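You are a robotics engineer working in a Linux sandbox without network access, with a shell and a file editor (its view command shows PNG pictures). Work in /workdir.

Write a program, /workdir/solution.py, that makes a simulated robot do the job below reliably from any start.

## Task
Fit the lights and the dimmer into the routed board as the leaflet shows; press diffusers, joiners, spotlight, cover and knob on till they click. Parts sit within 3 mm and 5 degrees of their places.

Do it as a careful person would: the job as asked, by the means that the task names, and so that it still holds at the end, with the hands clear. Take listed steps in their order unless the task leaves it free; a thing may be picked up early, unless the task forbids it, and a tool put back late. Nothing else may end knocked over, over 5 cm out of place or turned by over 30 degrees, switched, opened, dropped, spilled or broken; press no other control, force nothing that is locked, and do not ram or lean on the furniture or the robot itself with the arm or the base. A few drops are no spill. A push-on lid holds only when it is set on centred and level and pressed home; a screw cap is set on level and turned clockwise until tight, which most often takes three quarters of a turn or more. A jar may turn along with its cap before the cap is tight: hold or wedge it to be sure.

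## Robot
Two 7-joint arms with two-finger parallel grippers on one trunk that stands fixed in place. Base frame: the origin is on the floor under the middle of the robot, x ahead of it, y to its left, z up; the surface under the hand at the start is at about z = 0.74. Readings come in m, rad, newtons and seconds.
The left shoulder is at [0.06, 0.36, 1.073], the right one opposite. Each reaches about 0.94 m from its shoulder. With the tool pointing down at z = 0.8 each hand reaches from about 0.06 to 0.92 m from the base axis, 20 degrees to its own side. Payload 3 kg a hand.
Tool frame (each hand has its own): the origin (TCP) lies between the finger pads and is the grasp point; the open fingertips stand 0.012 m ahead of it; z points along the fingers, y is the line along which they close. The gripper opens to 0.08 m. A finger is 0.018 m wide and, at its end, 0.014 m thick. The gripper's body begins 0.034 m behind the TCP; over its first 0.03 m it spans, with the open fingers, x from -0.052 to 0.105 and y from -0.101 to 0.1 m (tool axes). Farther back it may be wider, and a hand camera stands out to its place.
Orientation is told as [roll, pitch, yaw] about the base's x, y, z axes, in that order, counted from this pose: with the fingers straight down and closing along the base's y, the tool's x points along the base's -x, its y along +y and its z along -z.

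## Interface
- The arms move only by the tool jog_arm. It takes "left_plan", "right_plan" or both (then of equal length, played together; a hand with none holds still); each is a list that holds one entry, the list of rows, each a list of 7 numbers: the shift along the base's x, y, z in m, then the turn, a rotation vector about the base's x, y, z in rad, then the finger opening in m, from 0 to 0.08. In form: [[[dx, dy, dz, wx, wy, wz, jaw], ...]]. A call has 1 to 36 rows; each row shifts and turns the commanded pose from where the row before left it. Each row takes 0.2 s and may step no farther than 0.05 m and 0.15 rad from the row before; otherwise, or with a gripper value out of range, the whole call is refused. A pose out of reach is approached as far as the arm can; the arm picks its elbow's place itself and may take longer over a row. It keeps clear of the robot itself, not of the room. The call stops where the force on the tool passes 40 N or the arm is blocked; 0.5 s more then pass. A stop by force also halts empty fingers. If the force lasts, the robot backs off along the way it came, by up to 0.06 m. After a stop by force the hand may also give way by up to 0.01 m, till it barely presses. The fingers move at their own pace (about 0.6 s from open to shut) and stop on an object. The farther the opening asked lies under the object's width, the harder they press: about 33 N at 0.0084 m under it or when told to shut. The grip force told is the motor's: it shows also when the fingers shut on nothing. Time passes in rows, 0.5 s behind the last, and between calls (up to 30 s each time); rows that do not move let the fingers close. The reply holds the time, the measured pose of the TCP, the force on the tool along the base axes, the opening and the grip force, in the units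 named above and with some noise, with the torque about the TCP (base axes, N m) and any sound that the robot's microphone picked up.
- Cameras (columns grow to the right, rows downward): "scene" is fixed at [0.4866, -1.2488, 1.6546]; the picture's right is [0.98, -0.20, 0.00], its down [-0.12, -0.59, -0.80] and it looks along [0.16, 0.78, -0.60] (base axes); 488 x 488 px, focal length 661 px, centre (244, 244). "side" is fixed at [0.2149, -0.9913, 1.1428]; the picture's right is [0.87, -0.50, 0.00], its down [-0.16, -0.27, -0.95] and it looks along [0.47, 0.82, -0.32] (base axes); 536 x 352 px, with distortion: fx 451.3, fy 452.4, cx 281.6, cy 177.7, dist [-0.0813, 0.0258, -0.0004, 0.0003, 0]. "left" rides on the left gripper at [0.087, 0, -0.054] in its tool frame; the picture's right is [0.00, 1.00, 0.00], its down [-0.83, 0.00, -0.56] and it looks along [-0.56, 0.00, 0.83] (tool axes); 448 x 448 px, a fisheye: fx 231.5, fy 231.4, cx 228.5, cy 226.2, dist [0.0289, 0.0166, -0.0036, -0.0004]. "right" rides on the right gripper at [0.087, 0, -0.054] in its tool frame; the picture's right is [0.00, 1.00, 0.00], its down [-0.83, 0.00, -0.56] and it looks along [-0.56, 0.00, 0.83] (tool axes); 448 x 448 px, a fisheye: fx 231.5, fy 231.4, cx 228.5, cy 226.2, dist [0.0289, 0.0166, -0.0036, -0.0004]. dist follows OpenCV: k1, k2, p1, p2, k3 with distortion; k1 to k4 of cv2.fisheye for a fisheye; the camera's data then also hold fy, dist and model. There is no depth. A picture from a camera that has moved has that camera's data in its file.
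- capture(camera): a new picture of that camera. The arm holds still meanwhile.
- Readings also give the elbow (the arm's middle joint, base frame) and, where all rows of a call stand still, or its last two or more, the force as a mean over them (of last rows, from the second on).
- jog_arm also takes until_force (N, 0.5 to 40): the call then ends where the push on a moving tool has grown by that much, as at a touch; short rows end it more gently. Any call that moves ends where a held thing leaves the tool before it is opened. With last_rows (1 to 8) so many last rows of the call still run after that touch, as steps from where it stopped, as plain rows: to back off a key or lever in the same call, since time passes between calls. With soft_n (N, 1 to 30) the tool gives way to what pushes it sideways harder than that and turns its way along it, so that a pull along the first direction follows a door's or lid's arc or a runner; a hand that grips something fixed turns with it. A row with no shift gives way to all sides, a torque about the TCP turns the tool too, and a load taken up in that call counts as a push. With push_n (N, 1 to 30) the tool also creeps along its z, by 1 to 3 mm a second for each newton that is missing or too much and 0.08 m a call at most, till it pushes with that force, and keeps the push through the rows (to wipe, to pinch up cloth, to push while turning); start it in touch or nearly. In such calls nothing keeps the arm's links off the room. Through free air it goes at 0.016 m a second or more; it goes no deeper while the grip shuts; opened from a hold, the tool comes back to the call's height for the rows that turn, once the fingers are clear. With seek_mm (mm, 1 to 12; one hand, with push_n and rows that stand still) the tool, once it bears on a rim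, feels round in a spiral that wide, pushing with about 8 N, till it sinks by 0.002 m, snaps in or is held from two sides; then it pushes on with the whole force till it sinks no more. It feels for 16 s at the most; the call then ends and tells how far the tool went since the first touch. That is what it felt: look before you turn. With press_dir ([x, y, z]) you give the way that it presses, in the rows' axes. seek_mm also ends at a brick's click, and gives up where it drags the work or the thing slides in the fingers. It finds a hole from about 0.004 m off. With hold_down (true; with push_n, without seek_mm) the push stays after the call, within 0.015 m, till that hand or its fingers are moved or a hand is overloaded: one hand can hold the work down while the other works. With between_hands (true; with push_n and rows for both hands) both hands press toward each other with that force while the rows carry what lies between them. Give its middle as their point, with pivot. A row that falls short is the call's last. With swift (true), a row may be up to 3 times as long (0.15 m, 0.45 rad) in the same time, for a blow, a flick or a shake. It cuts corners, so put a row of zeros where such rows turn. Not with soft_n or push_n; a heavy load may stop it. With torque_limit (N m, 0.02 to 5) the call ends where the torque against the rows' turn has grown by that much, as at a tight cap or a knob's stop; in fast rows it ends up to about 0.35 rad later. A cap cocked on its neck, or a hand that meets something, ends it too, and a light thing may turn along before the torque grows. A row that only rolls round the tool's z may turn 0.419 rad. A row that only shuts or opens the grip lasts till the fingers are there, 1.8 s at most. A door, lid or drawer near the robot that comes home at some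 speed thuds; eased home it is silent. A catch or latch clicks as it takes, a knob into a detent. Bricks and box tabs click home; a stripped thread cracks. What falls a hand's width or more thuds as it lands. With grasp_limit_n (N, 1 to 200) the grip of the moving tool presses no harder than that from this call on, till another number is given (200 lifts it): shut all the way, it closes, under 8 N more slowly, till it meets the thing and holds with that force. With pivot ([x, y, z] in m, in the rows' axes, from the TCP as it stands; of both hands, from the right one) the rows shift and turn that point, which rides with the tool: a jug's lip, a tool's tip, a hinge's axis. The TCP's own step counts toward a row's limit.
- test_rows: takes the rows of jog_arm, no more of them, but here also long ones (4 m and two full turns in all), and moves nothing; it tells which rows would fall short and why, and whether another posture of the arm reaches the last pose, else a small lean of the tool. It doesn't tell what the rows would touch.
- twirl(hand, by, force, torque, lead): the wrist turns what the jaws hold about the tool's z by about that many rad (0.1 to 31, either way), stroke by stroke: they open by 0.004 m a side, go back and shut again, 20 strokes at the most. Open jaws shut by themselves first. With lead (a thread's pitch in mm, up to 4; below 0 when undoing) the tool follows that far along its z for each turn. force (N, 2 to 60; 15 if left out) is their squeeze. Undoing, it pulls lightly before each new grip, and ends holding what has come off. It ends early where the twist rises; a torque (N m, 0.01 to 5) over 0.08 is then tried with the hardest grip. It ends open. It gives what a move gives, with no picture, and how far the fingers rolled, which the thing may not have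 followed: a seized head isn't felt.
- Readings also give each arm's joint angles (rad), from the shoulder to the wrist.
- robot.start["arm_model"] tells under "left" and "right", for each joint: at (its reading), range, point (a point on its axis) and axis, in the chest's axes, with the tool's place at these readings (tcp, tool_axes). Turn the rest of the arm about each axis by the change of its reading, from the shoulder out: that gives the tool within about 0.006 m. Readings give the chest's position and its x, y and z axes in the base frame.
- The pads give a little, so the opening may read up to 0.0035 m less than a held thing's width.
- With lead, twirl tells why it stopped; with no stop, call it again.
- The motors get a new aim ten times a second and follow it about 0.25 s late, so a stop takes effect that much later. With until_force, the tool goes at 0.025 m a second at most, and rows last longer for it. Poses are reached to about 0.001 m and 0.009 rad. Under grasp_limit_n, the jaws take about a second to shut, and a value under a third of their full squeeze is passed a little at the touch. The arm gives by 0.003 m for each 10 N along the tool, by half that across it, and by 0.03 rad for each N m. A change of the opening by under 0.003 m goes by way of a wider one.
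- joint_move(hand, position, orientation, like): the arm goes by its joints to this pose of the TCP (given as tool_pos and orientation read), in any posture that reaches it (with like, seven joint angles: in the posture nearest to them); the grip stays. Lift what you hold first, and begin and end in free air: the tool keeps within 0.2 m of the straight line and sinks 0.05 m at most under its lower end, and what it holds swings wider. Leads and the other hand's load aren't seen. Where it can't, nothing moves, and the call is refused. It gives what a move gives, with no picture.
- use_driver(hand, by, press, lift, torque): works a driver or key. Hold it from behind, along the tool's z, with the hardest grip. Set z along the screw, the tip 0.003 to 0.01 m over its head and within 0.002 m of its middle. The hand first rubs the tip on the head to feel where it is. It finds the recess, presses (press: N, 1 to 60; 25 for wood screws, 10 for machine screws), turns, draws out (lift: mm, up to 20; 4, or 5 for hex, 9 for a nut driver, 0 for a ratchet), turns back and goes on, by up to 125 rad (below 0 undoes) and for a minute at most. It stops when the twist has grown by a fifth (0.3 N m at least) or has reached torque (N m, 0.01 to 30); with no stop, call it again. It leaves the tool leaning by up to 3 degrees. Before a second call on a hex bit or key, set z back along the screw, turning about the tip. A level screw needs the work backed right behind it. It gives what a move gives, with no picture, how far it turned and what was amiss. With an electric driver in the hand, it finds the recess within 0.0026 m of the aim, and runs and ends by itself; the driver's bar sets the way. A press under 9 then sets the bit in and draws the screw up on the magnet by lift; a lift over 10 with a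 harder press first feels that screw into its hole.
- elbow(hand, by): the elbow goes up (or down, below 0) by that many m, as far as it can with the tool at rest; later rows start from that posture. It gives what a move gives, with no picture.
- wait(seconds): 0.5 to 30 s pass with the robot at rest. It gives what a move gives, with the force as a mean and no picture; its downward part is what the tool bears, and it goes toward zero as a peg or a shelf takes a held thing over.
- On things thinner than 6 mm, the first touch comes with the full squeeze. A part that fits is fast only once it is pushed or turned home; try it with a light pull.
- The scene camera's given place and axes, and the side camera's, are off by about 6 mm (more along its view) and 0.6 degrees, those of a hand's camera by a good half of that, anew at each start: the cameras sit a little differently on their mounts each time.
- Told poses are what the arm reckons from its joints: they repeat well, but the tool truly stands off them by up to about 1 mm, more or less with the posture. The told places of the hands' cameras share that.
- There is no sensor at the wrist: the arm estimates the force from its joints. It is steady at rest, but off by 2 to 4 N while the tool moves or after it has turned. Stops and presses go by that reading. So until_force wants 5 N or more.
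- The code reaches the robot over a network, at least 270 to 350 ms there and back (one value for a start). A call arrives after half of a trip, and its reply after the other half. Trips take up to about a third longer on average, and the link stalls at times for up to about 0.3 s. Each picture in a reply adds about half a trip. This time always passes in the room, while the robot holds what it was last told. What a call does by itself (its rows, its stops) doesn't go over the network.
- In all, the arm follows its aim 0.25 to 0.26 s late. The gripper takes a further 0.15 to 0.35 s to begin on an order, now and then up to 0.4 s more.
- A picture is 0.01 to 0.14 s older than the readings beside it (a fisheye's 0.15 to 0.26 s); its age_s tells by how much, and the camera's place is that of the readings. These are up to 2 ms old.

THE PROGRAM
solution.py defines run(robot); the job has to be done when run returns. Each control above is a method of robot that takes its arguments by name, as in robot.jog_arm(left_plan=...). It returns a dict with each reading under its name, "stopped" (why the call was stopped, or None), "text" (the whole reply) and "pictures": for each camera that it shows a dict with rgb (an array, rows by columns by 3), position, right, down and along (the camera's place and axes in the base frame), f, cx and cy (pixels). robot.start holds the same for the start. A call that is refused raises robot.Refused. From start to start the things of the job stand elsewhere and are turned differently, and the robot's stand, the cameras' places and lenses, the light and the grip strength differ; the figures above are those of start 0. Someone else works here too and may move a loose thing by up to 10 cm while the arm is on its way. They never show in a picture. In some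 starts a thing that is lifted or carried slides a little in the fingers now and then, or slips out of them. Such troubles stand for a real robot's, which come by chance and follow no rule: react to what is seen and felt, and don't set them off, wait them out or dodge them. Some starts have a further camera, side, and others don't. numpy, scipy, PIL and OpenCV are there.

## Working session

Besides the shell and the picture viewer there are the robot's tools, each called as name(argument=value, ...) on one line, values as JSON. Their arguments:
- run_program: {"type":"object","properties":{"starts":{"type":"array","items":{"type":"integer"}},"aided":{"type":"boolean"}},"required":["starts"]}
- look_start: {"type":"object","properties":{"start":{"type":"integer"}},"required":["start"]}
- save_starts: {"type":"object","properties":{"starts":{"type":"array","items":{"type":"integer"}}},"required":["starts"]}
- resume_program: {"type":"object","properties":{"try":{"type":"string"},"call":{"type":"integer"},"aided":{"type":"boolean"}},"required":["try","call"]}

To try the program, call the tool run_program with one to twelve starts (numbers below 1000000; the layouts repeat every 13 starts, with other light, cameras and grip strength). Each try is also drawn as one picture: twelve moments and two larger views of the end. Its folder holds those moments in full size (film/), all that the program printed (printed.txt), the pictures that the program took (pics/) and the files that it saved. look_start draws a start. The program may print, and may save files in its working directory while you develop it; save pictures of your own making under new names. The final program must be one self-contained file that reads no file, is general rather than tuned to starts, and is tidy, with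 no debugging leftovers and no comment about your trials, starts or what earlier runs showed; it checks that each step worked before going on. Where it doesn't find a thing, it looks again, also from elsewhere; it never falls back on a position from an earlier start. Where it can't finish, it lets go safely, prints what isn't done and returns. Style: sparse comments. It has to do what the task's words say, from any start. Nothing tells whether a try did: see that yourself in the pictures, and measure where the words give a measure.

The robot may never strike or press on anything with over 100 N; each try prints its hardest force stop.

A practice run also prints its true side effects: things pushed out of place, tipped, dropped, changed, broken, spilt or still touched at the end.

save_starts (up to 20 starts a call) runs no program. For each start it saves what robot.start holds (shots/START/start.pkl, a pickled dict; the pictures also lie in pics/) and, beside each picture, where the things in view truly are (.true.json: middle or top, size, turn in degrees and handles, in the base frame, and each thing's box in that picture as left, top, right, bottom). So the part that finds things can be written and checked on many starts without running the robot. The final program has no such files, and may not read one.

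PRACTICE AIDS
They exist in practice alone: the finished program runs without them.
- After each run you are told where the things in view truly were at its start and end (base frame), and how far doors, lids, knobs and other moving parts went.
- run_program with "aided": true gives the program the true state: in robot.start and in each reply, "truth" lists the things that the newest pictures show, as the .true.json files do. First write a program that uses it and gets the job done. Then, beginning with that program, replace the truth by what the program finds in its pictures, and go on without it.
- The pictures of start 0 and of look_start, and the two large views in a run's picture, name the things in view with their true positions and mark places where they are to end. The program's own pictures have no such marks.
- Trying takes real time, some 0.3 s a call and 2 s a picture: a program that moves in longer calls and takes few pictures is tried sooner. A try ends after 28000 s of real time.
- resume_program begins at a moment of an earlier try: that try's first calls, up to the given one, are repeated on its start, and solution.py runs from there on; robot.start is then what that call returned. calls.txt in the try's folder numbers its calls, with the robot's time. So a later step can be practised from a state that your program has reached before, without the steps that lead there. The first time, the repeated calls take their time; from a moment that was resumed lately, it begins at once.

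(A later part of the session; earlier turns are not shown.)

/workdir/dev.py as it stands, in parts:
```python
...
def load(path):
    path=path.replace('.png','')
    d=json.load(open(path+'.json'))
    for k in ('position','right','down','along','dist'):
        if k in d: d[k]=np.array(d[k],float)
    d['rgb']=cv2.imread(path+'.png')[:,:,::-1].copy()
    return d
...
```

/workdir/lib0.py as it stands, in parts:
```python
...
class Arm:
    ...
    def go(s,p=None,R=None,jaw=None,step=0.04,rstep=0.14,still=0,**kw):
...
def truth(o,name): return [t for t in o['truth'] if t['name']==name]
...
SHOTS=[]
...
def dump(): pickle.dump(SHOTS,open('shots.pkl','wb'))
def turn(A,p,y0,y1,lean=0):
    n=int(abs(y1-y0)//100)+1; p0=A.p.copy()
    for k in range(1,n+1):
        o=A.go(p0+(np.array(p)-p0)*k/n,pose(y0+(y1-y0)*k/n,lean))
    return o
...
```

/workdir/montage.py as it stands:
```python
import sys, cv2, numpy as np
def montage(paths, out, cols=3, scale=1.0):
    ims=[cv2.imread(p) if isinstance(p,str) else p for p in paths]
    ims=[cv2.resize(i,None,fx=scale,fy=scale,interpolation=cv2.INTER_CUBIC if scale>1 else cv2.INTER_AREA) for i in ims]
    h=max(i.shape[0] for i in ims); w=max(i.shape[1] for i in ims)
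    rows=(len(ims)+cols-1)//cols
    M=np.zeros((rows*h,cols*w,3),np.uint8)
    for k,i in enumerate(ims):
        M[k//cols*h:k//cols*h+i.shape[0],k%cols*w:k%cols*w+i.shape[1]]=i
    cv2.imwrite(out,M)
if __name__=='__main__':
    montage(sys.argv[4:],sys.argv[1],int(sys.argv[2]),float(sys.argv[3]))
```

run_program(starts=[7], aided=true)

```text
start 7: the program ran to its end; ended at 517 s after 371 calls; force stops 0; side effects: none; picture: runs/007_start7/film.png
truly, at the start (base frame, m): routed board middle [0.778, -0.037, 0.752], turned -88.0 degrees; long light bar middle [0.721, 0.19, 0.748], turned -4.0 degrees; medium light bar middle [0.911, 0.297, 0.748], turned 34.0 degrees; short light bar middle [0.637, 0.309, 0.748], turned 107.0 degrees; dimmer module middle [0.77, -0.405, 0.759], turned 135.0 degrees; long diffuser middle [0.62, 0.014, 0.748], turned 90.0 degrees; medium diffuser middle [0.791, 0.259, 0.748], turned -173.0 degrees; short diffuser middle [0.781, 0.336, 0.748], turned 11.0 degrees; round joiner middle [0.659, -0.439, 0.751], turned -180.0 degrees; round joiner middle [0.62, -0.149, 0.751], turned -7.0 degrees; round joiner middle [0.615, -0.317, 0.751], turned -98.0 degrees; round spotlight middle [0.844, -0.31, 0.751], turned -136.0 degrees; dimmer cover middle [0.719, -0.326, 0.747], turned 104.0 degrees; dimmer knob middle [0.85, -0.432, 0.749], turned -94.0 degrees
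truly, at the end (base frame, m): routed board middle [0.779, -0.037, 0.752], turned -88.0 degrees; long light bar middle [0.721, 0.19, 0.748], turned -4.0 degrees; medium light bar middle [0.911, 0.297, 0.748], turned 34.0 degrees; short light bar middle [0.792, 0.089, 0.762], turned -178.0 degrees; dimmer module middle [0.719, 0.087, 0.773], turned -178.0 degrees; long diffuser middle [0.62, 0.014, 0.748], turned 90.0 degrees; medium diffuser middle [0.791, 0.259, 0.748], turned -173.0 degrees; short diffuser middle [0.783, 0.3, 0.748], turned 10.0 degrees; round joiner middle [0.714, -0.164, 0.765], turned 180.0 degrees; round joiner middle [0.62, -0.149, 0.751], turned -7.0 degrees; round joiner middle [0.615, -0.317, 0.751], turned -98.0 degrees; round spotlight middle [0.749, -0.038, 0.765], turned -136.0 degrees; dimmer cover middle [0.719, 0.087, 0.771], turned 92.0 degrees; dimmer knob middle [0.887, -0.282, 0.749], turned -18.0 degrees; light panel leaflet middle [1.042, -0.05, 0.873], turned -83.0 degrees
1 ] err [-0.1  0.  -0.6] [179.91  11.8   -0.23] F [ 1.9 -3.1 -6.4] T [0.12, 0.05, 0.68] gap 0.0266 37.0 q [-0.358, 1.178, 0.398, 1.14, -0.499, 0.705, -3.016] | None
snap dimmer knob grip drift [0. 0. 0.] err [-0.1  0.  -0.6] [179.91  11.8   -0.23] [-0.358, 1.178, 0.398, 1.14, -0.499, 0.705, -3.016]
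snap dimmer knob over drift [ 0.8 -1.8  1.7] err [ 0.8 -1.8  1.7] [-179.11   12.03   -0.17] [-0.049, 0.883, 0.412, 1.494, -0.578, 0.672, -2.536]
[([-1.9, 2.2, -2.7], [-3.0, 0.0, 24.0]), ([0.1, 0.1, 0.0], [-4.0, -1.0, 1.0]), ([0.1, 0.1, 0.0], [4.0, -3.0, 1.0]), ([0.3, -0.3, 0.1], [-0.0, 4.0, 1.0])]
snap dimmer knob hover drift [ 0.   0.  -0.1] err [-0.3  0.3 -0.2] [-177.73   12.2     0.  ] [0.361, 1.079, 0.393, 1.15, -0.613, 0.841, -2.269]
  tcp z with bottom at board top 0.7856
     z 0.8154 xy [-0.2  0.3] F [-0.1  0.2 -0.1] []
     z 0.8147 xy [-0.2  0.5] F [-0.1  0.9  0.2] []
     z 0.8135 xy [-0.2  0.2] F [0.1 1.  0.2] []
     z 0.8124 xy [0.  0.5] F [-0.4  0.4 -0.4] []
     z 0.8115 xy [-0.2  0.5] F [-0.2  0.3 -0.1] []
     z 0.8105 xy [-0.1  0.2] F [ 0.8 -0.3  0.2] []
     z 0.8096 xy [0.  0.3] F [ 1.1  0.5 -0.2] []
     z 0.8087 xy [0.  0.4] F [ 1.5 -0.6  0.4] []
     z 0.8078 xy [-0.2  0.3] F [0.  0.6 0.3] []
     z 0.8063 xy [0.1 0.2] F [0.4 0.1 0.8] []
     z 0.8058 xy [0.1 0.2] F [0.  0.8 2. ] []
     z 0.8056 xy [0.2 0.2] F [0.  1.2 3.2] []
     z 0.8056 xy [0.3 0.3] F [-0.7  0.3  5.1] []
     z 0.8055 xy [0.4 0.4] F [-1.2  0.1  7. ] []
     z 0.8054 xy [0.7 0.6] F [-1.9 -0.5  8.5] []
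     z 0.8054 xy [0.7 0.6] F [-1.6  0.7  9.3] []
     z 0.8053 xy [0.7 0.6] F [-2.2  0.1 10.6] []
     z 0.8055 xy [0.8 0.8] F [-3.1 -0.5 12.1] []
     z 0.8055 xy [0.8 0.9] F [-3.8 -1.2 13.7] []
     z 0.8054 xy [0.9 0.9] F [-4.8 -1.9 14.9] []
     z 0.8054 xy [0.9 0.9] F [-5.1 -2.7 16.6] []
     z 0.8054 xy [0.9 1. ] F [-3.4 -3.3 17.3] []
     z 0.8053 xy [0.9 1. ] F [-4.1 -3.7 18.9] ['heard: pop']
     z 0.8053 xy [1.  1.1] F [-5.  -4.1 20.3] []
     z 0.8053 xy [1.  1.1] F [-5.7 -4.5 22.3] []
     z 0.8052 xy [1.  1.1] F [-6.9 -5.1 23.8] []
snap dimmer knob after drift [ 0.  -0.1  0.2] err [ 0.  -0.1  0.2] [-177.73   12.03    0.11] [0.354, 1.047, 0.403, 1.159, -0.6, 0.869, -2.278]
[{'name': 'dimmer knob', 'centre': [0.887, -0.282, 0.749], 'size': [0.028, 0.028, 0.018], 'yaw': -18.0, 'tilt': 180, 'foot_top_z': [0.74, 0.758]}] [{'name': 'routed board', 'centre': [0.779, -0.037, 0.752], 'size': [0.34, 0.22, 0.024], 'yaw': -88.0, 'tilt': 0, 'foot_top_z': [0.74, 0.764]}]
```

```bash
cd /workdir; python3 - <<'E'
import re
L=open('runs/007_start7/printed.txt').read().split('\n')
row=[]
for l in L:
    m=re.match(r'\s+z (\S+) xy \[(.*?)\] F \[(.*?)\] (.*)',l)
    if m:
        F=m.group(3).split(); row.append('%.1f:%s%s'%((float(m.group(1))-0.7)*1000,F[2],'' if m.group(4)=='[]' else m.group(4)[:60])); continue
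    if row: print('   ',' '.join(row)); row=[]
    if l.startswith('snap') and 'over' not in l: continue
    print(l[:200])
E
```

```text
===== short light bar
[([-0.1, 0.5, -0.1], [1.0, 2.0, -1.0]), ([-0.1, 0.4, -0.1], [1.0, 2.0, -1.0]), ([-0.3, -0.6, 0.0], [-2.0, -6.0, -2.0]), ([0.1, 0.4, 0.1], [2.0, 2.0, 7.0])]
grip 15.5 p [0.6371 0.309  0.758 ] err [0.1 0.  0. ] [-72.88  -0.11   0.11] F [0.2 0.6 2.7] T [-0.27, 0.18, -0.04] gap 0.0174 37.2 q [0.014, 0.637, 0.066, 2.07, -0.091, 0.435, -1.122] | None
snap short light bar over drift [-0.1  0.1  0.2] err [-0.  -0.  -0.2] [ 2.52 -0.11 -0.11] [0.421, 1.072, -0.112, 1.019, 0.113, 1.052, 0.353]
[([0.2, 0.0, 0.6], [2.0, 4.0, -4.0]), ([0.2, -0.2, -0.2], [-2.0, -6.0, -4.0]), ([0.0, 0.0, 0.2], [2.0, 2.0, 5.0]), ([0.0, 0.1, 0.2], [2.0, 2.0, -4.0])]
snap short light bar hover drift [ 0.  -0.1  0.1] err [ 0.1 -0.1  0.7] [2.01 0.29 0.11] [0.412, 1.162, -0.105, 0.96, 0.112, 1.03, 0.347]
  tcp z with bottom at board top 0.7820
    84.7:0.6 83.6:1.2 82.7:1.9 81.9:1.4 81.6:3.5 81.2:5.3 79.2:0.8 77.5:0.8 76.9:2.1 76.7:3.6 76.7:6. 76.7:7.6 76.7:9.4 76.7:11.2 76.7:13.1
[{'name': 'short light bar', 'centre': [0.791, 0.088, 0.762], 'size': [0.066, 0.018, 0.016], 'yaw': -178.0, 'tilt': 0, 'foot_top_z': [0.754, 0.77]}] [{'name': 'routed board', 'centre': [0.778, -0.037,
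===== short diffuser
[([-0.5, 0.0, -1.2], [-5.0, -3.0, -1.0]), ([-0.2, -0.1, 0.1], [-1.0, 5.0, -2.0]), ([0.6, -0.2, 0.1], [2.0, -2.0, -2.0]), ([-0.4, 0.4, 0.2], [2.0, -2.0, -2.0])]
grip 74.2 p [0.7813 0.336  0.7586] err [ 0.3  0.  -0.4] [10.77  0.    0.23] F [-0.3 -0.1  0.3] T [-0.06, 0.02, -0.08] gap 0.017 36.9 q [0.143, 0.976, -0.138, 1.4, 0.159, 0.777, 0.14] | None
snap short diffuser over drift [0.4 2.8 0.8] err [0.4 2.8 0.8] [4.18 0.   0.29] [0.361, 0.974, -0.12, 1.196, 0.113, 0.981, 0.304]
[([0.4, -2.5, -0.8], [-7.0, -0.0, -33.0]), ([-0.6, 0.5, -0.2], [0.0, -2.0, 2.0]), ([-0.3, -0.8, -0.2], [0.0, -2.0, 2.0]), ([0.3, 0.4, -0.3], [0.0, -1.0, -7.0])]
snap short diffuser hover drift [0. 0. 0.] err [-0.5 -0.1 -1. ] [2.18 0.11 0.  ] [0.41, 1.141, -0.096, 0.981, 0.105, 1.025, 0.354]
  tcp z with bottom at board top 0.7830
    93.0:0. 91.8:1.2 90.8:1.4 89.9:1.2 88.6:0.8 88.1:0.4 87.0:0.1 85.6:0.1 84.5:0.4 83.5:0.3 82.8:-0.4 82.6:2.3 82.5:4.2 82.4:6. 82.4:7.7 82.3:9.1 82.3:10.7 82.0:12. 81.9:14.1 81.9:15.8 81.8:17.5 81.8:17.5 81.8:19.4 81.7:21.1 81.6:22.8 81.6:24.4
[{'name': 'short diffuser', 'centre': [0.783, 0.3, 0.748], 'size': [0.066, 0.018, 0.016], 'yaw': 10.0, 'tilt': 0, 'foot_top_z': [0.74, 0.756]}] [{'name': 'routed board', 'centre': [0.779, -0.037, 0.75
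===== round joiner
[([0.1, 0.2, 0.0], [0.0, 2.0, 0.0]), ([0.3, 0.2, 0.0], [0.0, 2.0, 0.0]), ([0.3, 0.2, 0.0], [0.0, 2.0, 0.0]), ([-0.4, -0.2, -0.1], [-4.0, -7.0, 0.0])]
grip 152.7 p [ 0.6594 -0.4387  0.7641] err [0.4 0.3 0.1] [ 0.   -0.11  0.  ] F [-0.2 -0.9  1. ] T [0.07, 0.04, -0.05] gap 0.0289 36.2 q [-0.117, 0.67, -0.012, 1.976, 0.019, 0.496, -0.143] | None
snap round joiner over drift [-0.2  0.4 -0.2] err [ 0.3 -0.3 -0.2] [ 0.   -0.11  0.11] [0.258, 0.707, 0.037, 1.667, -0.033, 0.766, 0.309]
[([0.3, 0.3, 0.4], [-2.0, 2.0, -0.0]), ([-0.3, -0.0, -0.3], [7.0, -2.0, -0.0]), ([-0.3, 0.2, -0.3], [-2.0, 2.0, -0.0]), ([-0.3, 0.2, -0.3], [-2.0, 2.0, -0.0])]
snap round joiner hover drift [0. 0. 0.] err [-0.8  0.3 -1. ] [ 0.   -0.11  0.11] [0.262, 0.789, 0.033, 1.651, -0.037, 0.7, 0.312]
  tcp z with bottom at board top 0.7880
    89.0:0.4 88.0:0.6 87.0:0.4 86.3:0.4 85.0:0.6 84.0:-0.2 82.9:0.3 81.7:0.2 81.8:0.3 80.4:0.8 79.5:0.5 79.3:3. 78.0:3.8['heard: snap'] 78.0:5.6 78.0:7.7 78.0:9.9 78.0:12.4 78.0:13.3 78.0:15.8 78.0:18.1 78.0:18.7 78.0:20.7 77.9:22.7 77.9:24.3 77.9:25.9 77.9:27.9
[{'name': 'round joiner', 'centre': [0.714, -0.165, 0.765], 'size': [0.03, 0.03, 0.022], 'yaw': 180.0, 'tilt': 0, 'foot_top_z': [0.754, 0.776]}, {'name': 'round joiner', 'centre': [0.62, -0.149, 0.751
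===== round spotlight
[([0.7, 0.2, -0.7], [2.0, -0.0, -1.0]), ([-0.6, 0.1, 0.5], [2.0, -0.0, 1.0]), ([0.7, -0.5, 0.3], [2.0, -0.0, 1.0]), ([-0.4, 0.2, -0.7], [-7.0, 4.0, 0.0])]
grip 231.8 p [ 0.8441 -0.3106  0.7654] err [ 0.1 -0.6 -0.2] [179.98  11.97   0.17] F [ 0.9 -1.6 -5.3] T [-0.12, -0.18, 0.65] gap 0.0529 37.4 q [-0.225, 1.145, 0.417, 1.203, -0.588, 0.695, -2.793] | No
snap round spotlight over drift [-0.3  0.7  0.2] err [ 0.6 -0.4 -0.6] [-179.91   11.8     0.  ] [0.115, 0.93, 0.44, 1.401, -0.634, 0.757, -2.342]
[([0.0, 0.5, 0.8], [0.0, -3.0, -2.0]), ([-0.4, -0.4, -0.6], [0.0, -3.0, -2.0]), ([0.1, 0.6, -0.1], [4.0, 4.0, -1.0]), ([0.0, -0.3, 0.4], [0.0, -3.0, -2.0])]
snap round spotlight hover drift [0. 0. 0.] err [ 0.2 -0.1  0.3] [179.56  12.2   -0.23] [0.138, 1.004, 0.405, 1.377, -0.661, 0.698, -2.313]
  tcp z with bottom at board top 0.7896
    91.8:0.6 90.5:1. 89.4:1.4 88.3:2.1 88.3:2.3 87.4:4.1 86.7:4.4 86.2:5.3 86.0:5.5 85.7:7.1 85.0:8.2 84.8:9.2 84.4:10.6 84.3:11.5 83.9:13.1 83.2:14.5 83.1:15. 79.7:11.8['heard: snap'] 79.3:12.7 79.2:14.1 79.2:15.2 79.2:16.9 79.4:18.9 79.4:20.6 79.4:22.5 79.3:24.2
[{'name': 'round spotlight', 'centre': [0.749, -0.038, 0.765], 'size': [0.054, 0.054, 0.022], 'yaw': -136.0, 'tilt': 0, 'foot_top_z': [0.754, 0.776]}] [{'name': 'routed board', 'centre': [0.779, -0.03
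===== dimmer module
[([0.2, 0.0, -0.6], [1.0, 1.0, 0.0]), ([0.3, 0.2, -0.5], [1.0, 1.0, 0.0]), ([-0.2, -1.0, 0.4], [1.0, 1.0, 0.0]), ([0.1, 0.2, 0.3], [1.0, 1.0, 0.0])]
grip 307.3 p [ 0.7698 -0.4055  0.7662] err [-0.2 -0.5  0.6] [134.99  11.8    0.11] F [ 1.1 -0.4 -6.7] T [-0.41, 0.09, 0.55] gap 0.0429 37.3 q [-0.229, 0.892, 0.199, 1.592, -0.543, 0.571, -2.025] | Non
snap dimmer module over drift [ 0.1 -0.2 -0.2] err [ 0.3 -0.4 -0.3] [-177.79   11.8    -0.11] [0.323, 1.059, 0.454, 1.155, -0.648, 0.883, -2.262]
[([-1.0, 0.3, -0.3], [-2.0, -4.0, 1.0]), ([0.2, 0.0, 0.3], [-0.0, 2.0, -3.0]), ([0.2, 0.0, 0.3], [-0.0, 2.0, -3.0]), ([0.2, 0.1, -0.7], [-0.0, 2.0, 6.0])]
snap dimmer module hover drift [0. 0. 0.] err [0.3 0.3 0.3] [-177.5    12.09    0.  ] [0.344, 1.138, 0.428, 1.117, -0.668, 0.834, -2.253]
  tcp z with bottom at board top 0.7896
    91.7:0.6 90.5:0.1 89.7:1.1 89.4:2.8 87.0:1.8 86.7:1.8 85.8:1.3 84.2:1.3 83.0:0. 82.9:0.5 81.7:-1.3 80.7:-0.7 80.6:1.7 80.5:3.9 80.4:5.4 80.4:6.9 80.4:8.4 80.4:9.7 80.4:11.6 80.3:13.1
[{'name': 'dimmer module', 'centre': [0.717, 0.086, 0.773], 'size': [0.044, 0.044, 0.038], 'yaw': -177.0, 'tilt': 0, 'foot_top_z': [0.754, 0.792]}] [{'name': 'routed board', 'centre': [0.779, -0.037, 
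===== dimmer cover
[([0.2, 0.0, -0.3], [4.0, 1.0, 3.0]), ([-0.2, -0.2, -0.4], [-2.0, -2.0, -2.0]), ([0.3, 0.7, 1.1], [-2.0, -2.0, -2.0]), ([0.0, -0.6, -0.4], [1.0, 6.0, 6.0])]
grip 375.4 p [ 0.7197 -0.3267  0.7589] err [ 0.7 -0.7  0.3] [-165.93   11.57    0.06] F [ 1.7 -2.3 -5.6] T [0.13, 0.11, 0.77] gap 0.0522 37.1 q [-0.394, 0.843, 0.419, 1.841, -0.67, 0.384, -2.913] | No
snap dimmer cover grip drift [0. 0. 0.] err [ 0.7 -0.7  0.3] [-165.93   11.57    0.06] [-0.394, 0.843, 0.419, 1.841, -0.67, 0.384, -2.913]
snap dimmer cover over drift [-0.1  0.1 -0.2] err [ 0.8 -1.1  0.4] [-177.39   11.69    0.  ] [0.339, 1.066, 0.428, 1.148, -0.623, 0.873, -2.279]
[([-0.5, -0.1, -0.3], [0.0, -5.0, -5.0]), ([-0.5, -0.1, -0.5], [4.0, 2.0, 5.0]), ([-0.6, 0.1, 0.9], [0.0, -5.0, -5.0]), ([0.7, 0.1, -0.5], [-5.0, 5.0, 5.0])]
snap dimmer cover hover drift [0.1 0.1 0.2] err [ 0.2 -0.2  0.4] [-177.39   12.09    0.17] [0.354, 1.119, 0.405, 1.129, -0.642, 0.831, -2.264]
  tcp z with bottom at board top 0.7826
    96.8:0.3 95.7:0.4 94.8:0.3 93.8:0.5 92.7:1.2 91.7:0.2 90.4:0. 89.4:0. 88.7:-0.3 87.3:0.4 86.3:0.3 85.5:0.6 84.5:0.4 84.1:2.7 84.0:3. 83.3:3.9['heard: snap'] 83.3:5.3 83.2:7. 83.2:8.6 83.2:9.9 83.2:11. 83.2:12.2 83.1:13.4 83.1:14.8 83.1:16.6 83.1:18.1
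snap dimmer cover after drift [0.4 0.4 0.1] err [0.4 0.4 0.1] [-177.39   12.09    0.11] [0.34, 1.044, 0.424, 1.164, -0.621, 0.874, -2.274]
[{'name': 'dimmer cover', 'centre': [0.718, 0.086, 0.772], 'size': [0.053, 0.053, 0.015], 'yaw': 93.0, 'tilt': 0, 'foot_top_z': [0.764, 0.779]}] [{'name': 'routed board', 'centre': [0.779, -0.037, 0.7
===== dimmer knob
[([-0.6, 0.0, 0.3], [-4.0, -2.0, 3.0]), ([-0.6, -0.1, 0.0], [-4.0, -2.0, 3.0]), ([0.3, 0.0, -0.6], [5.0, 2.0, -5.0]), ([0.3, -0.1, -0.5], [5.0, 2.0, -5.0])]
grip 453.1 p [ 0.8499 -0.432   0.761 ] err [-0.1  0.  -0.6] [179.91  11.8   -0.23] F [ 1.9 -3.1 -6.4] T [0.12, 0.05, 0.68] gap 0.0266 37.0 q [-0.358, 1.178, 0.398, 1.14, -0.499, 0.705, -3.016] | None
snap dimmer knob over drift [ 0.8 -1.8  1.7] err [ 0.8 -1.8  1.7] [-179.11   12.03   -0.17] [-0.049, 0.883, 0.412, 1.494, -0.578, 0.672, -2.536]
[([-1.9, 2.2, -2.7], [-3.0, 0.0, 24.0]), ([0.1, 0.1, 0.0], [-4.0, -1.0, 1.0]), ([0.1, 0.1, 0.0], [4.0, -3.0, 1.0]), ([0.3, -0.3, 0.1], [-0.0, 4.0, 1.0])]
snap dimmer knob hover drift [ 0.   0.  -0.1] err [-0.3  0.3 -0.2] [-177.73   12.2     0.  ] [0.361, 1.079, 0.393, 1.15, -0.613, 0.841, -2.269]
  tcp z with bottom at board top 0.7856
    115.4:-0.1 114.7:0.2 113.5:0.2 112.4:-0.4 111.5:-0.1 110.5:0.2 109.6:-0.2 108.7:0.4 107.8:0.3 106.3:0.8 105.8:2. 105.6:3.2 105.6:5.1 105.5:7. 105.4:8.5 105.4:9.3 105.3:10.6 105.5:12.1 105.5:13.7 105.4:14.9 105.4:16.6 105.4:17.3 105.3:18.9['heard: pop'] 105.3:20.3 105.3:22.3 105.2:23.8
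[{'name': 'dimmer knob', 'centre': [0.887, -0.282, 0.749], 'size': [0.028, 0.028, 0.018], 'yaw': -18.0, 'tilt': 180, 'foot_top_z': [0.74, 0.758]}] [{'name': 'routed board', 'centre': [0.779, -0.037, 0
```

```bash
cd /workdir; python3 -c "
from dev import *
S=pickle.load(open('runs/007_start7/shots.pkl','rb'))
montage([c['rgb'][90:420,60:390,::-1] for c in S],'v/b.png',8,0.72)
"
```

```text
(no output)
```

View /workdir/v/b.png

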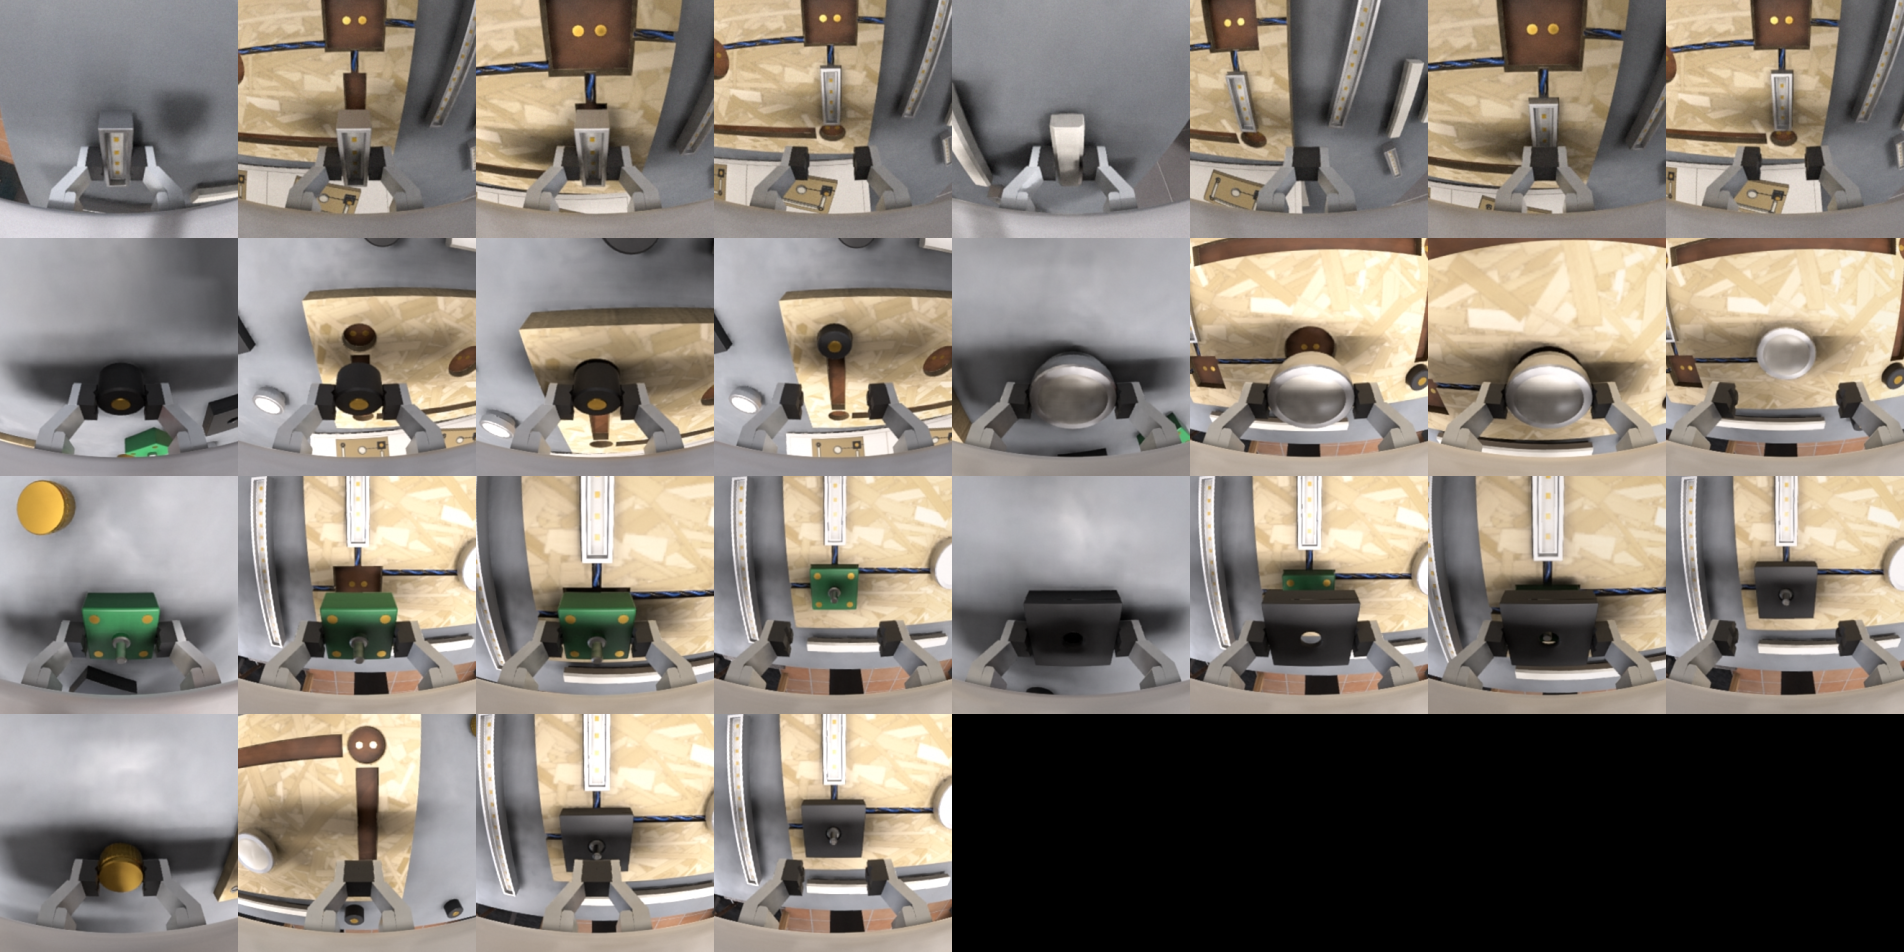

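```bash
cd /workdir; ls -la --time-style=full-iso runs/007_start7 | head; ls -la --time-style=full-iso solution.py; cat runs/007_start7/calls.txt | sed -n '55,62p'
cat lib0.py > solution.py; cat >> solution.py <<'E'
def run(robot):
    L=Arm(robot,'left');A=Arm(robot,'right')
    for H in (L,A):
        c=dict(robot.start['pictures'][H.n]); c.update(tag='start',hand=H.n,tool=H.mp.copy(),R=H.mR.copy(),gap=0.08,truth=robot.start['truth']); SHOTS.append(c)
    b=np.array(truth(robot.start,'routed board')[0]['centre'])
    A.go([0.5,-0.45,1.05])
    for H,sg in ((L,1),(A,-1)):
        y=0
        for (x,dy,z,yaw,lean) in [(0.68,0.33,0.94,0,0),(0.73,0.04,0.92,0,0),(0.73,0.06,0.88,-90,5),(0.72,0.03,0.90,-180,20),(0.66,0.28,0.92,-180,15),(0.80,0.33,0.92,-180,25)]:
            turn(H,[x,b[1]+dy*sg,z],y,yaw*sg,lean); y=yaw*sg; H.go(still=2)
            k=robot.capture(camera=H.n); c=dict(k['pictures'][H.n]); c.update(tag='survey',hand=H.n,tool=H.mp.copy(),R=H.mR.copy(),gap=0.08,truth=k['truth']); SHOTS.append(c)
        turn(H,[0.5,0.45*sg,1.0],y,0)
    dump()
E
```

```text
total 17824
drwxr-xr-x 4 agent agent     4096 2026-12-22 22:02:47.013291716 +0000 .
drwxr-xr-x 8 agent agent     4096 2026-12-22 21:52:21.481265332 +0000 ..
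-rw-r--r-- 1 agent agent     7147 1970-01-01 00:00:00.000000000 +0000 calls.txt
drwxr-xr-x 2 agent agent     4096 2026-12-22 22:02:46.889291711 +0000 film
-rw-r--r-- 1 agent agent  1248537 1970-01-01 00:00:00.000000000 +0000 film.png
drwxr-xr-x 2 agent agent     4096 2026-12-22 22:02:20.538726616 +0000 pics
-rw-r--r-- 1 agent agent    18416 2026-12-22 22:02:20.549290600 +0000 printed.txt
-rw-r--r-- 1 agent agent 16941925 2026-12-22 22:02:20.561290601 +0000 shots.pkl
-rw-r--r-- 1 agent agent     5643 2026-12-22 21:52:21.491212724 +0000 solution.py
-rw-r--r-- 1 agent agent 5643 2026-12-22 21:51:04.693262094 +0000 solution.py
55 74.2 s jog_arm
56 75.5 s wait
57 75.8 s capture
58 77.1 s jog_arm
59 79.2 s jog_arm
60 80.5 s wait
61 80.8 s capture
62 83.2 s jog_arm
```

run_program(starts=[13,14,15,16,17,18,19], aided=true)

```text
start 13: the program ran to its end; ended at 66 s after 41 calls; force stops 0; side effects: none; picture: runs/008_start13/film.png
truly, at the start (base frame, m): routed board middle [0.783, -0.09, 0.752], turned 85.0 degrees; long light bar middle [0.759, 0.118, 0.748], turned -1.0 degrees; medium light bar middle [0.736, 0.27, 0.748], turned 32.0 degrees; short light bar middle [0.615, 0.293, 0.748], turned 25.0 degrees; dimmer module middle [0.636, -0.409, 0.759], turned 39.0 degrees; long diffuser middle [0.72, 0.189, 0.748], turned -8.0 degrees; medium diffuser middle [0.904, 0.3, 0.748], turned 32.0 degrees; short diffuser middle [0.606, 0.046, 0.748], turned -173.0 degrees; round joiner middle [0.693, -0.521, 0.751], turned -66.0 degrees; round joiner middle [0.867, -0.308, 0.751], turned -28.0 degrees; round joiner middle [0.815, -0.413, 0.751], turned 2.0 degrees; round spotlight middle [0.726, -0.35, 0.751], turned 83.0 degrees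; dimmer cover middle [0.853, -0.484, 0.747], turned -50.0 degrees; dimmer knob middle [0.723, -0.608, 0.749], turned -108.0 degrees; blue plug middle [0.612, -0.805, 0.747], turned 90.0 degrees; black plug middle [0.658, -0.695, 0.747], turned 90.0 degrees
truly, at the end (base frame, m): routed board middle [0.783, -0.09, 0.752], turned 85.0 degrees; long light bar middle [0.759, 0.118, 0.748], turned -1.0 degrees; medium light bar middle [0.736, 0.27, 0.748], turned 32.0 degrees; short light bar middle [0.615, 0.293, 0.748], turned 25.0 degrees; dimmer module middle [0.636, -0.409, 0.759], turned 39.0 degrees; long diffuser middle [0.72, 0.189, 0.748], turned -8.0 degrees; medium diffuser middle [0.904, 0.3, 0.748], turned 32.0 degrees; short diffuser middle [0.606, 0.046, 0.748], turned -173.0 degrees; round joiner middle [0.693, -0.521, 0.751], turned -66.0 degrees; round joiner middle [0.867, -0.308, 0.751], turned -28.0 degrees; round joiner middle [0.815, -0.413, 0.751], turned 2.0 degrees; round spotlight middle [0.726, -0.35, 0.751], turned 83.0 degrees; dimmer cover middle [0.853, -0.484, 0.747], turned -50.0 degrees; dimmer knob middle [0.723, -0.608, 0.749], turned -108.0 degrees; black plug middle [0.658, -0.695, 0.747], turned 90.0 degrees; yellow plug middle [0.704, -0.705, 0.747], turned 90.0 degrees

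start 14: the program ran to its end; ended at 69 s after 41 calls; force stops 0; side effects: none; picture: runs/008_start14/film.png
truly, at the start (base frame, m): routed board middle [0.748, -0.036, 0.752], turned -88.0 degrees; long light bar middle [0.676, 0.18, 0.748], turned -2.0 degrees; medium light bar middle [0.909, 0.346, 0.748], turned 42.0 degrees; short light bar middle [0.619, 0.297, 0.748], turned 20.0 degrees; dimmer module middle [0.582, -0.22, 0.759], turned 96.0 degrees; long diffuser middle [0.769, 0.221, 0.748], turned 1.0 degrees; medium diffuser middle [0.745, 0.292, 0.748], turned -36.0 degrees; short diffuser middle [0.677, 0.383, 0.748], turned 163.0 degrees; round joiner middle [0.621, -0.314, 0.751], turned -60.0 degrees; round joiner middle [0.762, -0.284, 0.751], turned 42.0 degrees; round joiner middle [0.768, -0.475, 0.751], turned 56.0 degrees; round spotlight middle [0.617, -0.524, 0.751], turned 45.0 degrees; dimmer cover middle [0.929, -0.284, 0.747], turned -28.0 degrees; dimmer knob middle [0.634, -0.401, 0.749], turned -150.0 degrees
truly, at the end (base frame, m): routed board middle [0.748, -0.036, 0.752], turned -88.0 degrees; long light bar middle [0.676, 0.18, 0.748], turned -2.0 degrees; medium light bar middle [0.909, 0.346, 0.748], turned 42.0 degrees; short light bar middle [0.619, 0.297, 0.748], turned 20.0 degrees; dimmer module middle [0.582, -0.22, 0.759], turned 96.0 degrees; long diffuser middle [0.769, 0.221, 0.748], turned 1.0 degrees; medium diffuser middle [0.745, 0.292, 0.748], turned -36.0 degrees; short diffuser middle [0.677, 0.383, 0.748], turned 163.0 degrees; round joiner middle [0.621, -0.314, 0.751], turned -60.0 degrees; round joiner middle [0.762, -0.284, 0.751], turned 42.0 degrees; round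 joiner middle [0.768, -0.475, 0.751], turned 56.0 degrees; round spotlight middle [0.617, -0.524, 0.751], turned 45.0 degrees; dimmer cover middle [0.929, -0.284, 0.747], turned -28.0 degrees; dimmer knob middle [0.634, -0.401, 0.749], turned -150.0 degrees; black plug middle [0.658, -0.645, 0.747], turned 90.0 degrees; yellow plug middle [0.704, -0.655, 0.747], turned 90.0 degrees

start 15: the program ran to its end; ended at 72 s after 41 calls; force stops 0; side effects: none; picture: runs/008_start15/film.png
truly, at the start (base frame, m): routed board middle [0.74, -0.045, 0.752], turned 2.0 degrees; long light bar middle [0.769, 0.179, 0.748], turned 0.0 degrees; medium light bar middle [0.808, 0.285, 0.748], turned 0.0 degrees; short light bar middle [0.796, 0.124, 0.748], turned -10.0 degrees; dimmer module middle [0.665, -0.364, 0.759], turned -87.0 degrees; long diffuser middle [0.786, 0.238, 0.748], turned 1.0 degrees; medium diffuser middle [0.659, 0.304, 0.748], turned -177.0 degrees; short diffuser middle [0.605, 0.207, 0.748], turned 63.0 degrees; round joiner middle [0.935, -0.356, 0.751], turned 8.0 degrees; round joiner middle [0.66, -0.203, 0.751], turned -142.0 degrees; round joiner middle [0.828, -0.454, 0.751], turned -175.0 degrees; round spotlight middle [0.736, -0.21, 0.751], turned 100.0 degrees; dimmer cover middle [0.826, -0.308, 0.747], turned 76.0 degrees; dimmer knob middle [0.896, -0.233, 0.749], turned -21.0 degrees
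truly, at the end (base frame, m): routed board middle [0.74, -0.045, 0.752], turned 2.0 degrees; long light bar middle [0.769, 0.179, 0.748], turned 0.0 degrees; medium light bar middle [0.808, 0.285, 0.748], turned 0.0 degrees; short light bar middle [0.796, 0.124, 0.748], turned -10.0 degrees; dimmer module middle [0.665, -0.364, 0.759], turned -87.0 degrees; long diffuser middle [0.786, 0.238, 0.748], turned 1.0 degrees; medium diffuser middle [0.659, 0.304, 0.748], turned -177.0 degrees; short diffuser middle [0.605, 0.207, 0.748], turned 63.0 degrees; round joiner middle [0.935, -0.356, 0.751], turned 8.0 degrees; round joiner middle [0.66, -0.203, 0.751], turned -142.0 degrees; round joiner middle [0.828, -0.454, 0.751], turned -175.0 degrees; round spotlight middle [0.736, -0.21, 0.751], turned 100.0 degrees; dimmer cover middle [0.826, -0.308, 0.747], turned 76.0 degrees; dimmer knob middle [0.896, -0.233, 0.749], turned -21.0 degrees; black plug middle [0.658, -0.645, 0.747], turned 90.0 degrees; yellow plug middle [0.704, -0.655, 0.747], turned 90.0 degrees

start 16: the program ran to its end; ended at 67 s after 41 calls; force stops 0; side effects: none; picture: runs/008_start16/film.png
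truly, at the start (base frame, m): routed board middle [0.787, 0.009, 0.752], turned -87.0 degrees; long light bar middle [0.803, 0.247, 0.748], turned 168.0 degrees; medium light bar middle [0.921, 0.4, 0.748], turned 177.0 degrees; short light bar middle [0.63, 0.268, 0.748], turned -162.0 degrees; dimmer module middle [0.763, -0.224, 0.759], turned -8.0 degrees; long diffuser middle [0.632, 0.09, 0.748], turned 85.0 degrees; medium diffuser middle [0.811, 0.344, 0.748], turned 116.0 degrees; short diffuser middle [0.638, 0.337, 0.748], turned 162.0 degrees; round joiner middle [0.593, -0.135, 0.751], turned 38.0 degrees; round joiner middle [0.656, -0.227, 0.751], turned -105.0 degrees; round joiner middle [0.635, -0.385, 0.751], turned 156.0 degrees; round spotlight middle [0.775, -0.33, 0.751], turned -152.0 degrees; dimmer cover middle [0.913, -0.339, 0.747], turned 108.0 degrees; dimmer knob middle [0.66, -0.282, 0.749], turned 126.0 degrees; black plug middle [0.658, -0.595, 0.747], turned 90.0 degrees; red plug middle [0.75, -0.575, 0.747], turned 90.0 degrees
truly, at the end (base frame, m): routed board middle [0.787, 0.009, 0.752], turned -87.0 degrees; long light bar middle [0.803, 0.247, 0.748], turned 168.0 degrees; medium light bar middle [0.921, 0.4, 0.748], turned 177.0 degrees; short light bar middle [0.63, 0.268, 0.748], turned -162.0 degrees; dimmer module middle [0.763, -0.224, 0.759], turned -8.0 degrees; long diffuser middle [0.632, 0.09, 0.748], turned 85.0 degrees; medium diffuser middle [0.811, 0.344, 0.748], turned 116.0 degrees; short diffuser middle [0.638, 0.337, 0.748], turned 162.0 degrees; round joiner middle [0.593, -0.135, 0.751], turned 38.0 degrees; round joiner middle [0.656, -0.227, 0.751], turned -105.0 degrees; round joiner middle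 [0.635, -0.385, 0.751], turned 156.0 degrees; round spotlight middle [0.775, -0.33, 0.751], turned -152.0 degrees; dimmer cover middle [0.913, -0.339, 0.747], turned 108.0 degrees; dimmer knob middle [0.66, -0.282, 0.749], turned 126.0 degrees; black plug middle [0.658, -0.595, 0.747], turned 90.0 degrees; yellow plug middle [0.704, -0.605, 0.747], turned 90.0 degrees

start 17: the program ran to its end; ended at 70 s after 41 calls; force stops 0; side effects: none; picture: runs/008_start17/film.png
truly, at the start (base frame, m): routed board middle [0.739, -0.082, 0.752], turned -179.0 degrees; long light bar middle [0.673, 0.077, 0.748], turned 3.0 degrees; medium light bar middle [0.603, 0.216, 0.748], turned -94.0 degrees; short light bar middle [0.824, 0.295, 0.748], turned -158.0 degrees; dimmer module middle [0.818, -0.337, 0.759], turned -117.0 degrees; long diffuser middle [0.748, 0.189, 0.748], turned 33.0 degrees; medium diffuser middle [0.674, 0.321, 0.748], turned 96.0 degrees; short diffuser middle [0.932, 0.285, 0.748], turned 125.0 degrees; round joiner middle [0.783, -0.47, 0.751], turned -17.0 degrees; round joiner middle [0.629, -0.236, 0.751], turned 104.0 degrees; round joiner middle [0.745, -0.332, 0.751], turned -46.0 degrees; round spotlight middle [0.654, -0.312, 0.751], turned 151.0 degrees; dimmer cover middle [0.694, -0.465, 0.747], turned -116.0 degrees; dimmer knob middle [0.625, -0.389, 0.749], turned -74.0 degrees
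truly, at the end (base frame, m): routed board middle [0.739, -0.082, 0.752], turned -179.0 degrees; long light bar middle [0.673, 0.077, 0.748], turned 3.0 degrees; medium light bar middle [0.603, 0.216, 0.748], turned -94.0 degrees; short light bar middle [0.824, 0.295, 0.748], turned -158.0 degrees; dimmer module middle [0.818, -0.337, 0.759], turned -117.0 degrees; long diffuser middle [0.748, 0.189, 0.748], turned 33.0 degrees; medium diffuser middle [0.674, 0.321, 0.748], turned 96.0 degrees; short diffuser middle [0.932, 0.285, 0.748], turned 125.0 degrees; round joiner middle [0.783, -0.47, 0.751], turned -17.0 degrees; round joiner middle [0.629, -0.236, 0.751], turned 104.0 degrees; round joiner middle [0.745, -0.332, 0.751], turned -46.0 degrees; round spotlight middle [0.654, -0.312, 0.751], turned 151.0 degrees; dimmer cover middle [0.694, -0.465, 0.747], turned -116.0 degrees; dimmer knob middle [0.625, -0.389, 0.749], turned -74.0 degrees; black plug middle [0.658, -0.645, 0.747], turned 90.0 degrees; yellow plug middle [0.704, -0.655, 0.747], turned 90.0 degrees

start 18: the program ran to its end; ended at 68 s after 41 calls; force stops 0; side effects: none; picture: runs/008_start18/film.png
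truly, at the start (base frame, m): routed board middle [0.776, -0.038, 0.752], turned -90.0 degrees; long light bar middle [0.878, 0.338, 0.748], turned 160.0 degrees; medium light bar middle [0.823, 0.165, 0.748], turned 5.0 degrees; short light bar middle [0.716, 0.373, 0.748], turned 65.0 degrees; dimmer module middle [0.764, -0.286, 0.759], turned -176.0 degrees; long diffuser middle [0.769, 0.206, 0.748], turned 2.0 degrees; medium diffuser middle [0.904, 0.221, 0.748], turned 91.0 degrees; short diffuser middle [0.651, 0.264, 0.748], turned 17.0 degrees; round joiner middle [0.626, -0.19, 0.751], turned -91.0 degrees; round joiner middle [0.6, -0.082, 0.751], turned -166.0 degrees; round joiner middle [0.678, -0.45, 0.751], turned 146.0 degrees; round spotlight middle [0.86, -0.265, 0.751], turned -137.0 degrees; dimmer cover middle [0.684, -0.348, 0.747], turned -5.0 degrees; dimmer knob middle [0.854, -0.455, 0.749], turned -126.0 degrees
truly, at the end (base frame, m): routed board middle [0.776, -0.038, 0.752], turned -90.0 degrees; long light bar middle [0.878, 0.338, 0.748], turned 160.0 degrees; medium light bar middle [0.823, 0.165, 0.748], turned 5.0 degrees; short light bar middle [0.716, 0.373, 0.748], turned 65.0 degrees; dimmer module middle [0.764, -0.286, 0.759], turned -176.0 degrees; long diffuser middle [0.769, 0.206, 0.748], turned 2.0 degrees; medium diffuser middle [0.904, 0.221, 0.748], turned 91.0 degrees; short diffuser middle [0.651, 0.264, 0.748], turned 17.0 degrees; round joiner middle [0.626, -0.19, 0.751], turned -91.0 degrees; round joiner middle [0.6, -0.082, 0.751], turned -166.0 degrees; round joiner middle [0.678, -0.45, 0.751], turned 146.0 degrees; round spotlight middle [0.86, -0.265, 0.751], turned -137.0 degrees; dimmer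 cover middle [0.684, -0.348, 0.747], turned -5.0 degrees; dimmer knob middle [0.854, -0.455, 0.749], turned -126.0 degrees; black plug middle [0.658, -0.645, 0.747], turned 90.0 degrees; yellow plug middle [0.704, -0.655, 0.747], turned 90.0 degrees

start 19: the program ran to its end; ended at 70 s after 41 calls; force stops 0; side effects: none; picture: runs/008_start19/film.png
truly, at the start (base frame, m): routed board middle [0.76, -0.05, 0.752], turned -90.0 degrees; long light bar middle [0.933, 0.251, 0.748], turned -90.0 degrees; medium light bar middle [0.672, 0.329, 0.748], turned 7.0 degrees; short light bar middle [0.732, 0.173, 0.748], turned -148.0 degrees; dimmer module middle [0.596, 0.038, 0.759], turned 103.0 degrees; long diffuser middle [0.735, 0.225, 0.748], turned 0.0 degrees; medium diffuser middle [0.788, 0.345, 0.748], turned 139.0 degrees; short diffuser middle [0.861, 0.175, 0.748], turned 16.0 degrees; round joiner middle [0.738, -0.518, 0.751], turned -34.0 degrees; round joiner middle [0.933, -0.388, 0.751], turned 23.0 degrees; round joiner middle [0.722, -0.286, 0.751], turned -55.0 degrees; round spotlight middle [0.65, -0.467, 0.751], turned -85.0 degrees; dimmer cover middle [0.759, -0.419, 0.747], turned -167.0 degrees; dimmer knob middle [0.779, -0.353, 0.749], turned -17.0 degrees
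truly, at the end (base frame, m): routed board middle [0.76, -0.05, 0.752], turned -90.0 degrees; long light bar middle [0.933, 0.251, 0.748], turned -90.0 degrees; medium light bar middle [0.672, 0.329, 0.748], turned 7.0 degrees; short light bar middle [0.732, 0.173, 0.748], turned -148.0 degrees; dimmer module middle [0.596, 0.038, 0.759], turned 103.0 degrees; long diffuser middle [0.735, 0.225, 0.748], turned 0.0 degrees; medium diffuser middle [0.788, 0.345, 0.748], turned 139.0 degrees; short diffuser middle [0.861, 0.175, 0.748], turned 16.0 degrees; round joiner middle [0.738, -0.518, 0.751], turned -34.0 degrees; round joiner middle [0.933, -0.388, 0.751], turned 23.0 degrees; round joiner middle [0.722, -0.286, 0.751], turned -55.0 degrees; round spotlight middle [0.65, -0.467, 0.751], turned -85.0 degrees; dimmer cover middle [0.759, -0.419, 0.747], turned -167.0 degrees; dimmer knob middle [0.779, -0.353, 0.749], turned -17.0 degrees; black plug middle [0.658, -0.645, 0.747], turned 90.0 degrees; yellow plug middle [0.704, -0.655, 0.747], turned 90.0 degrees
```

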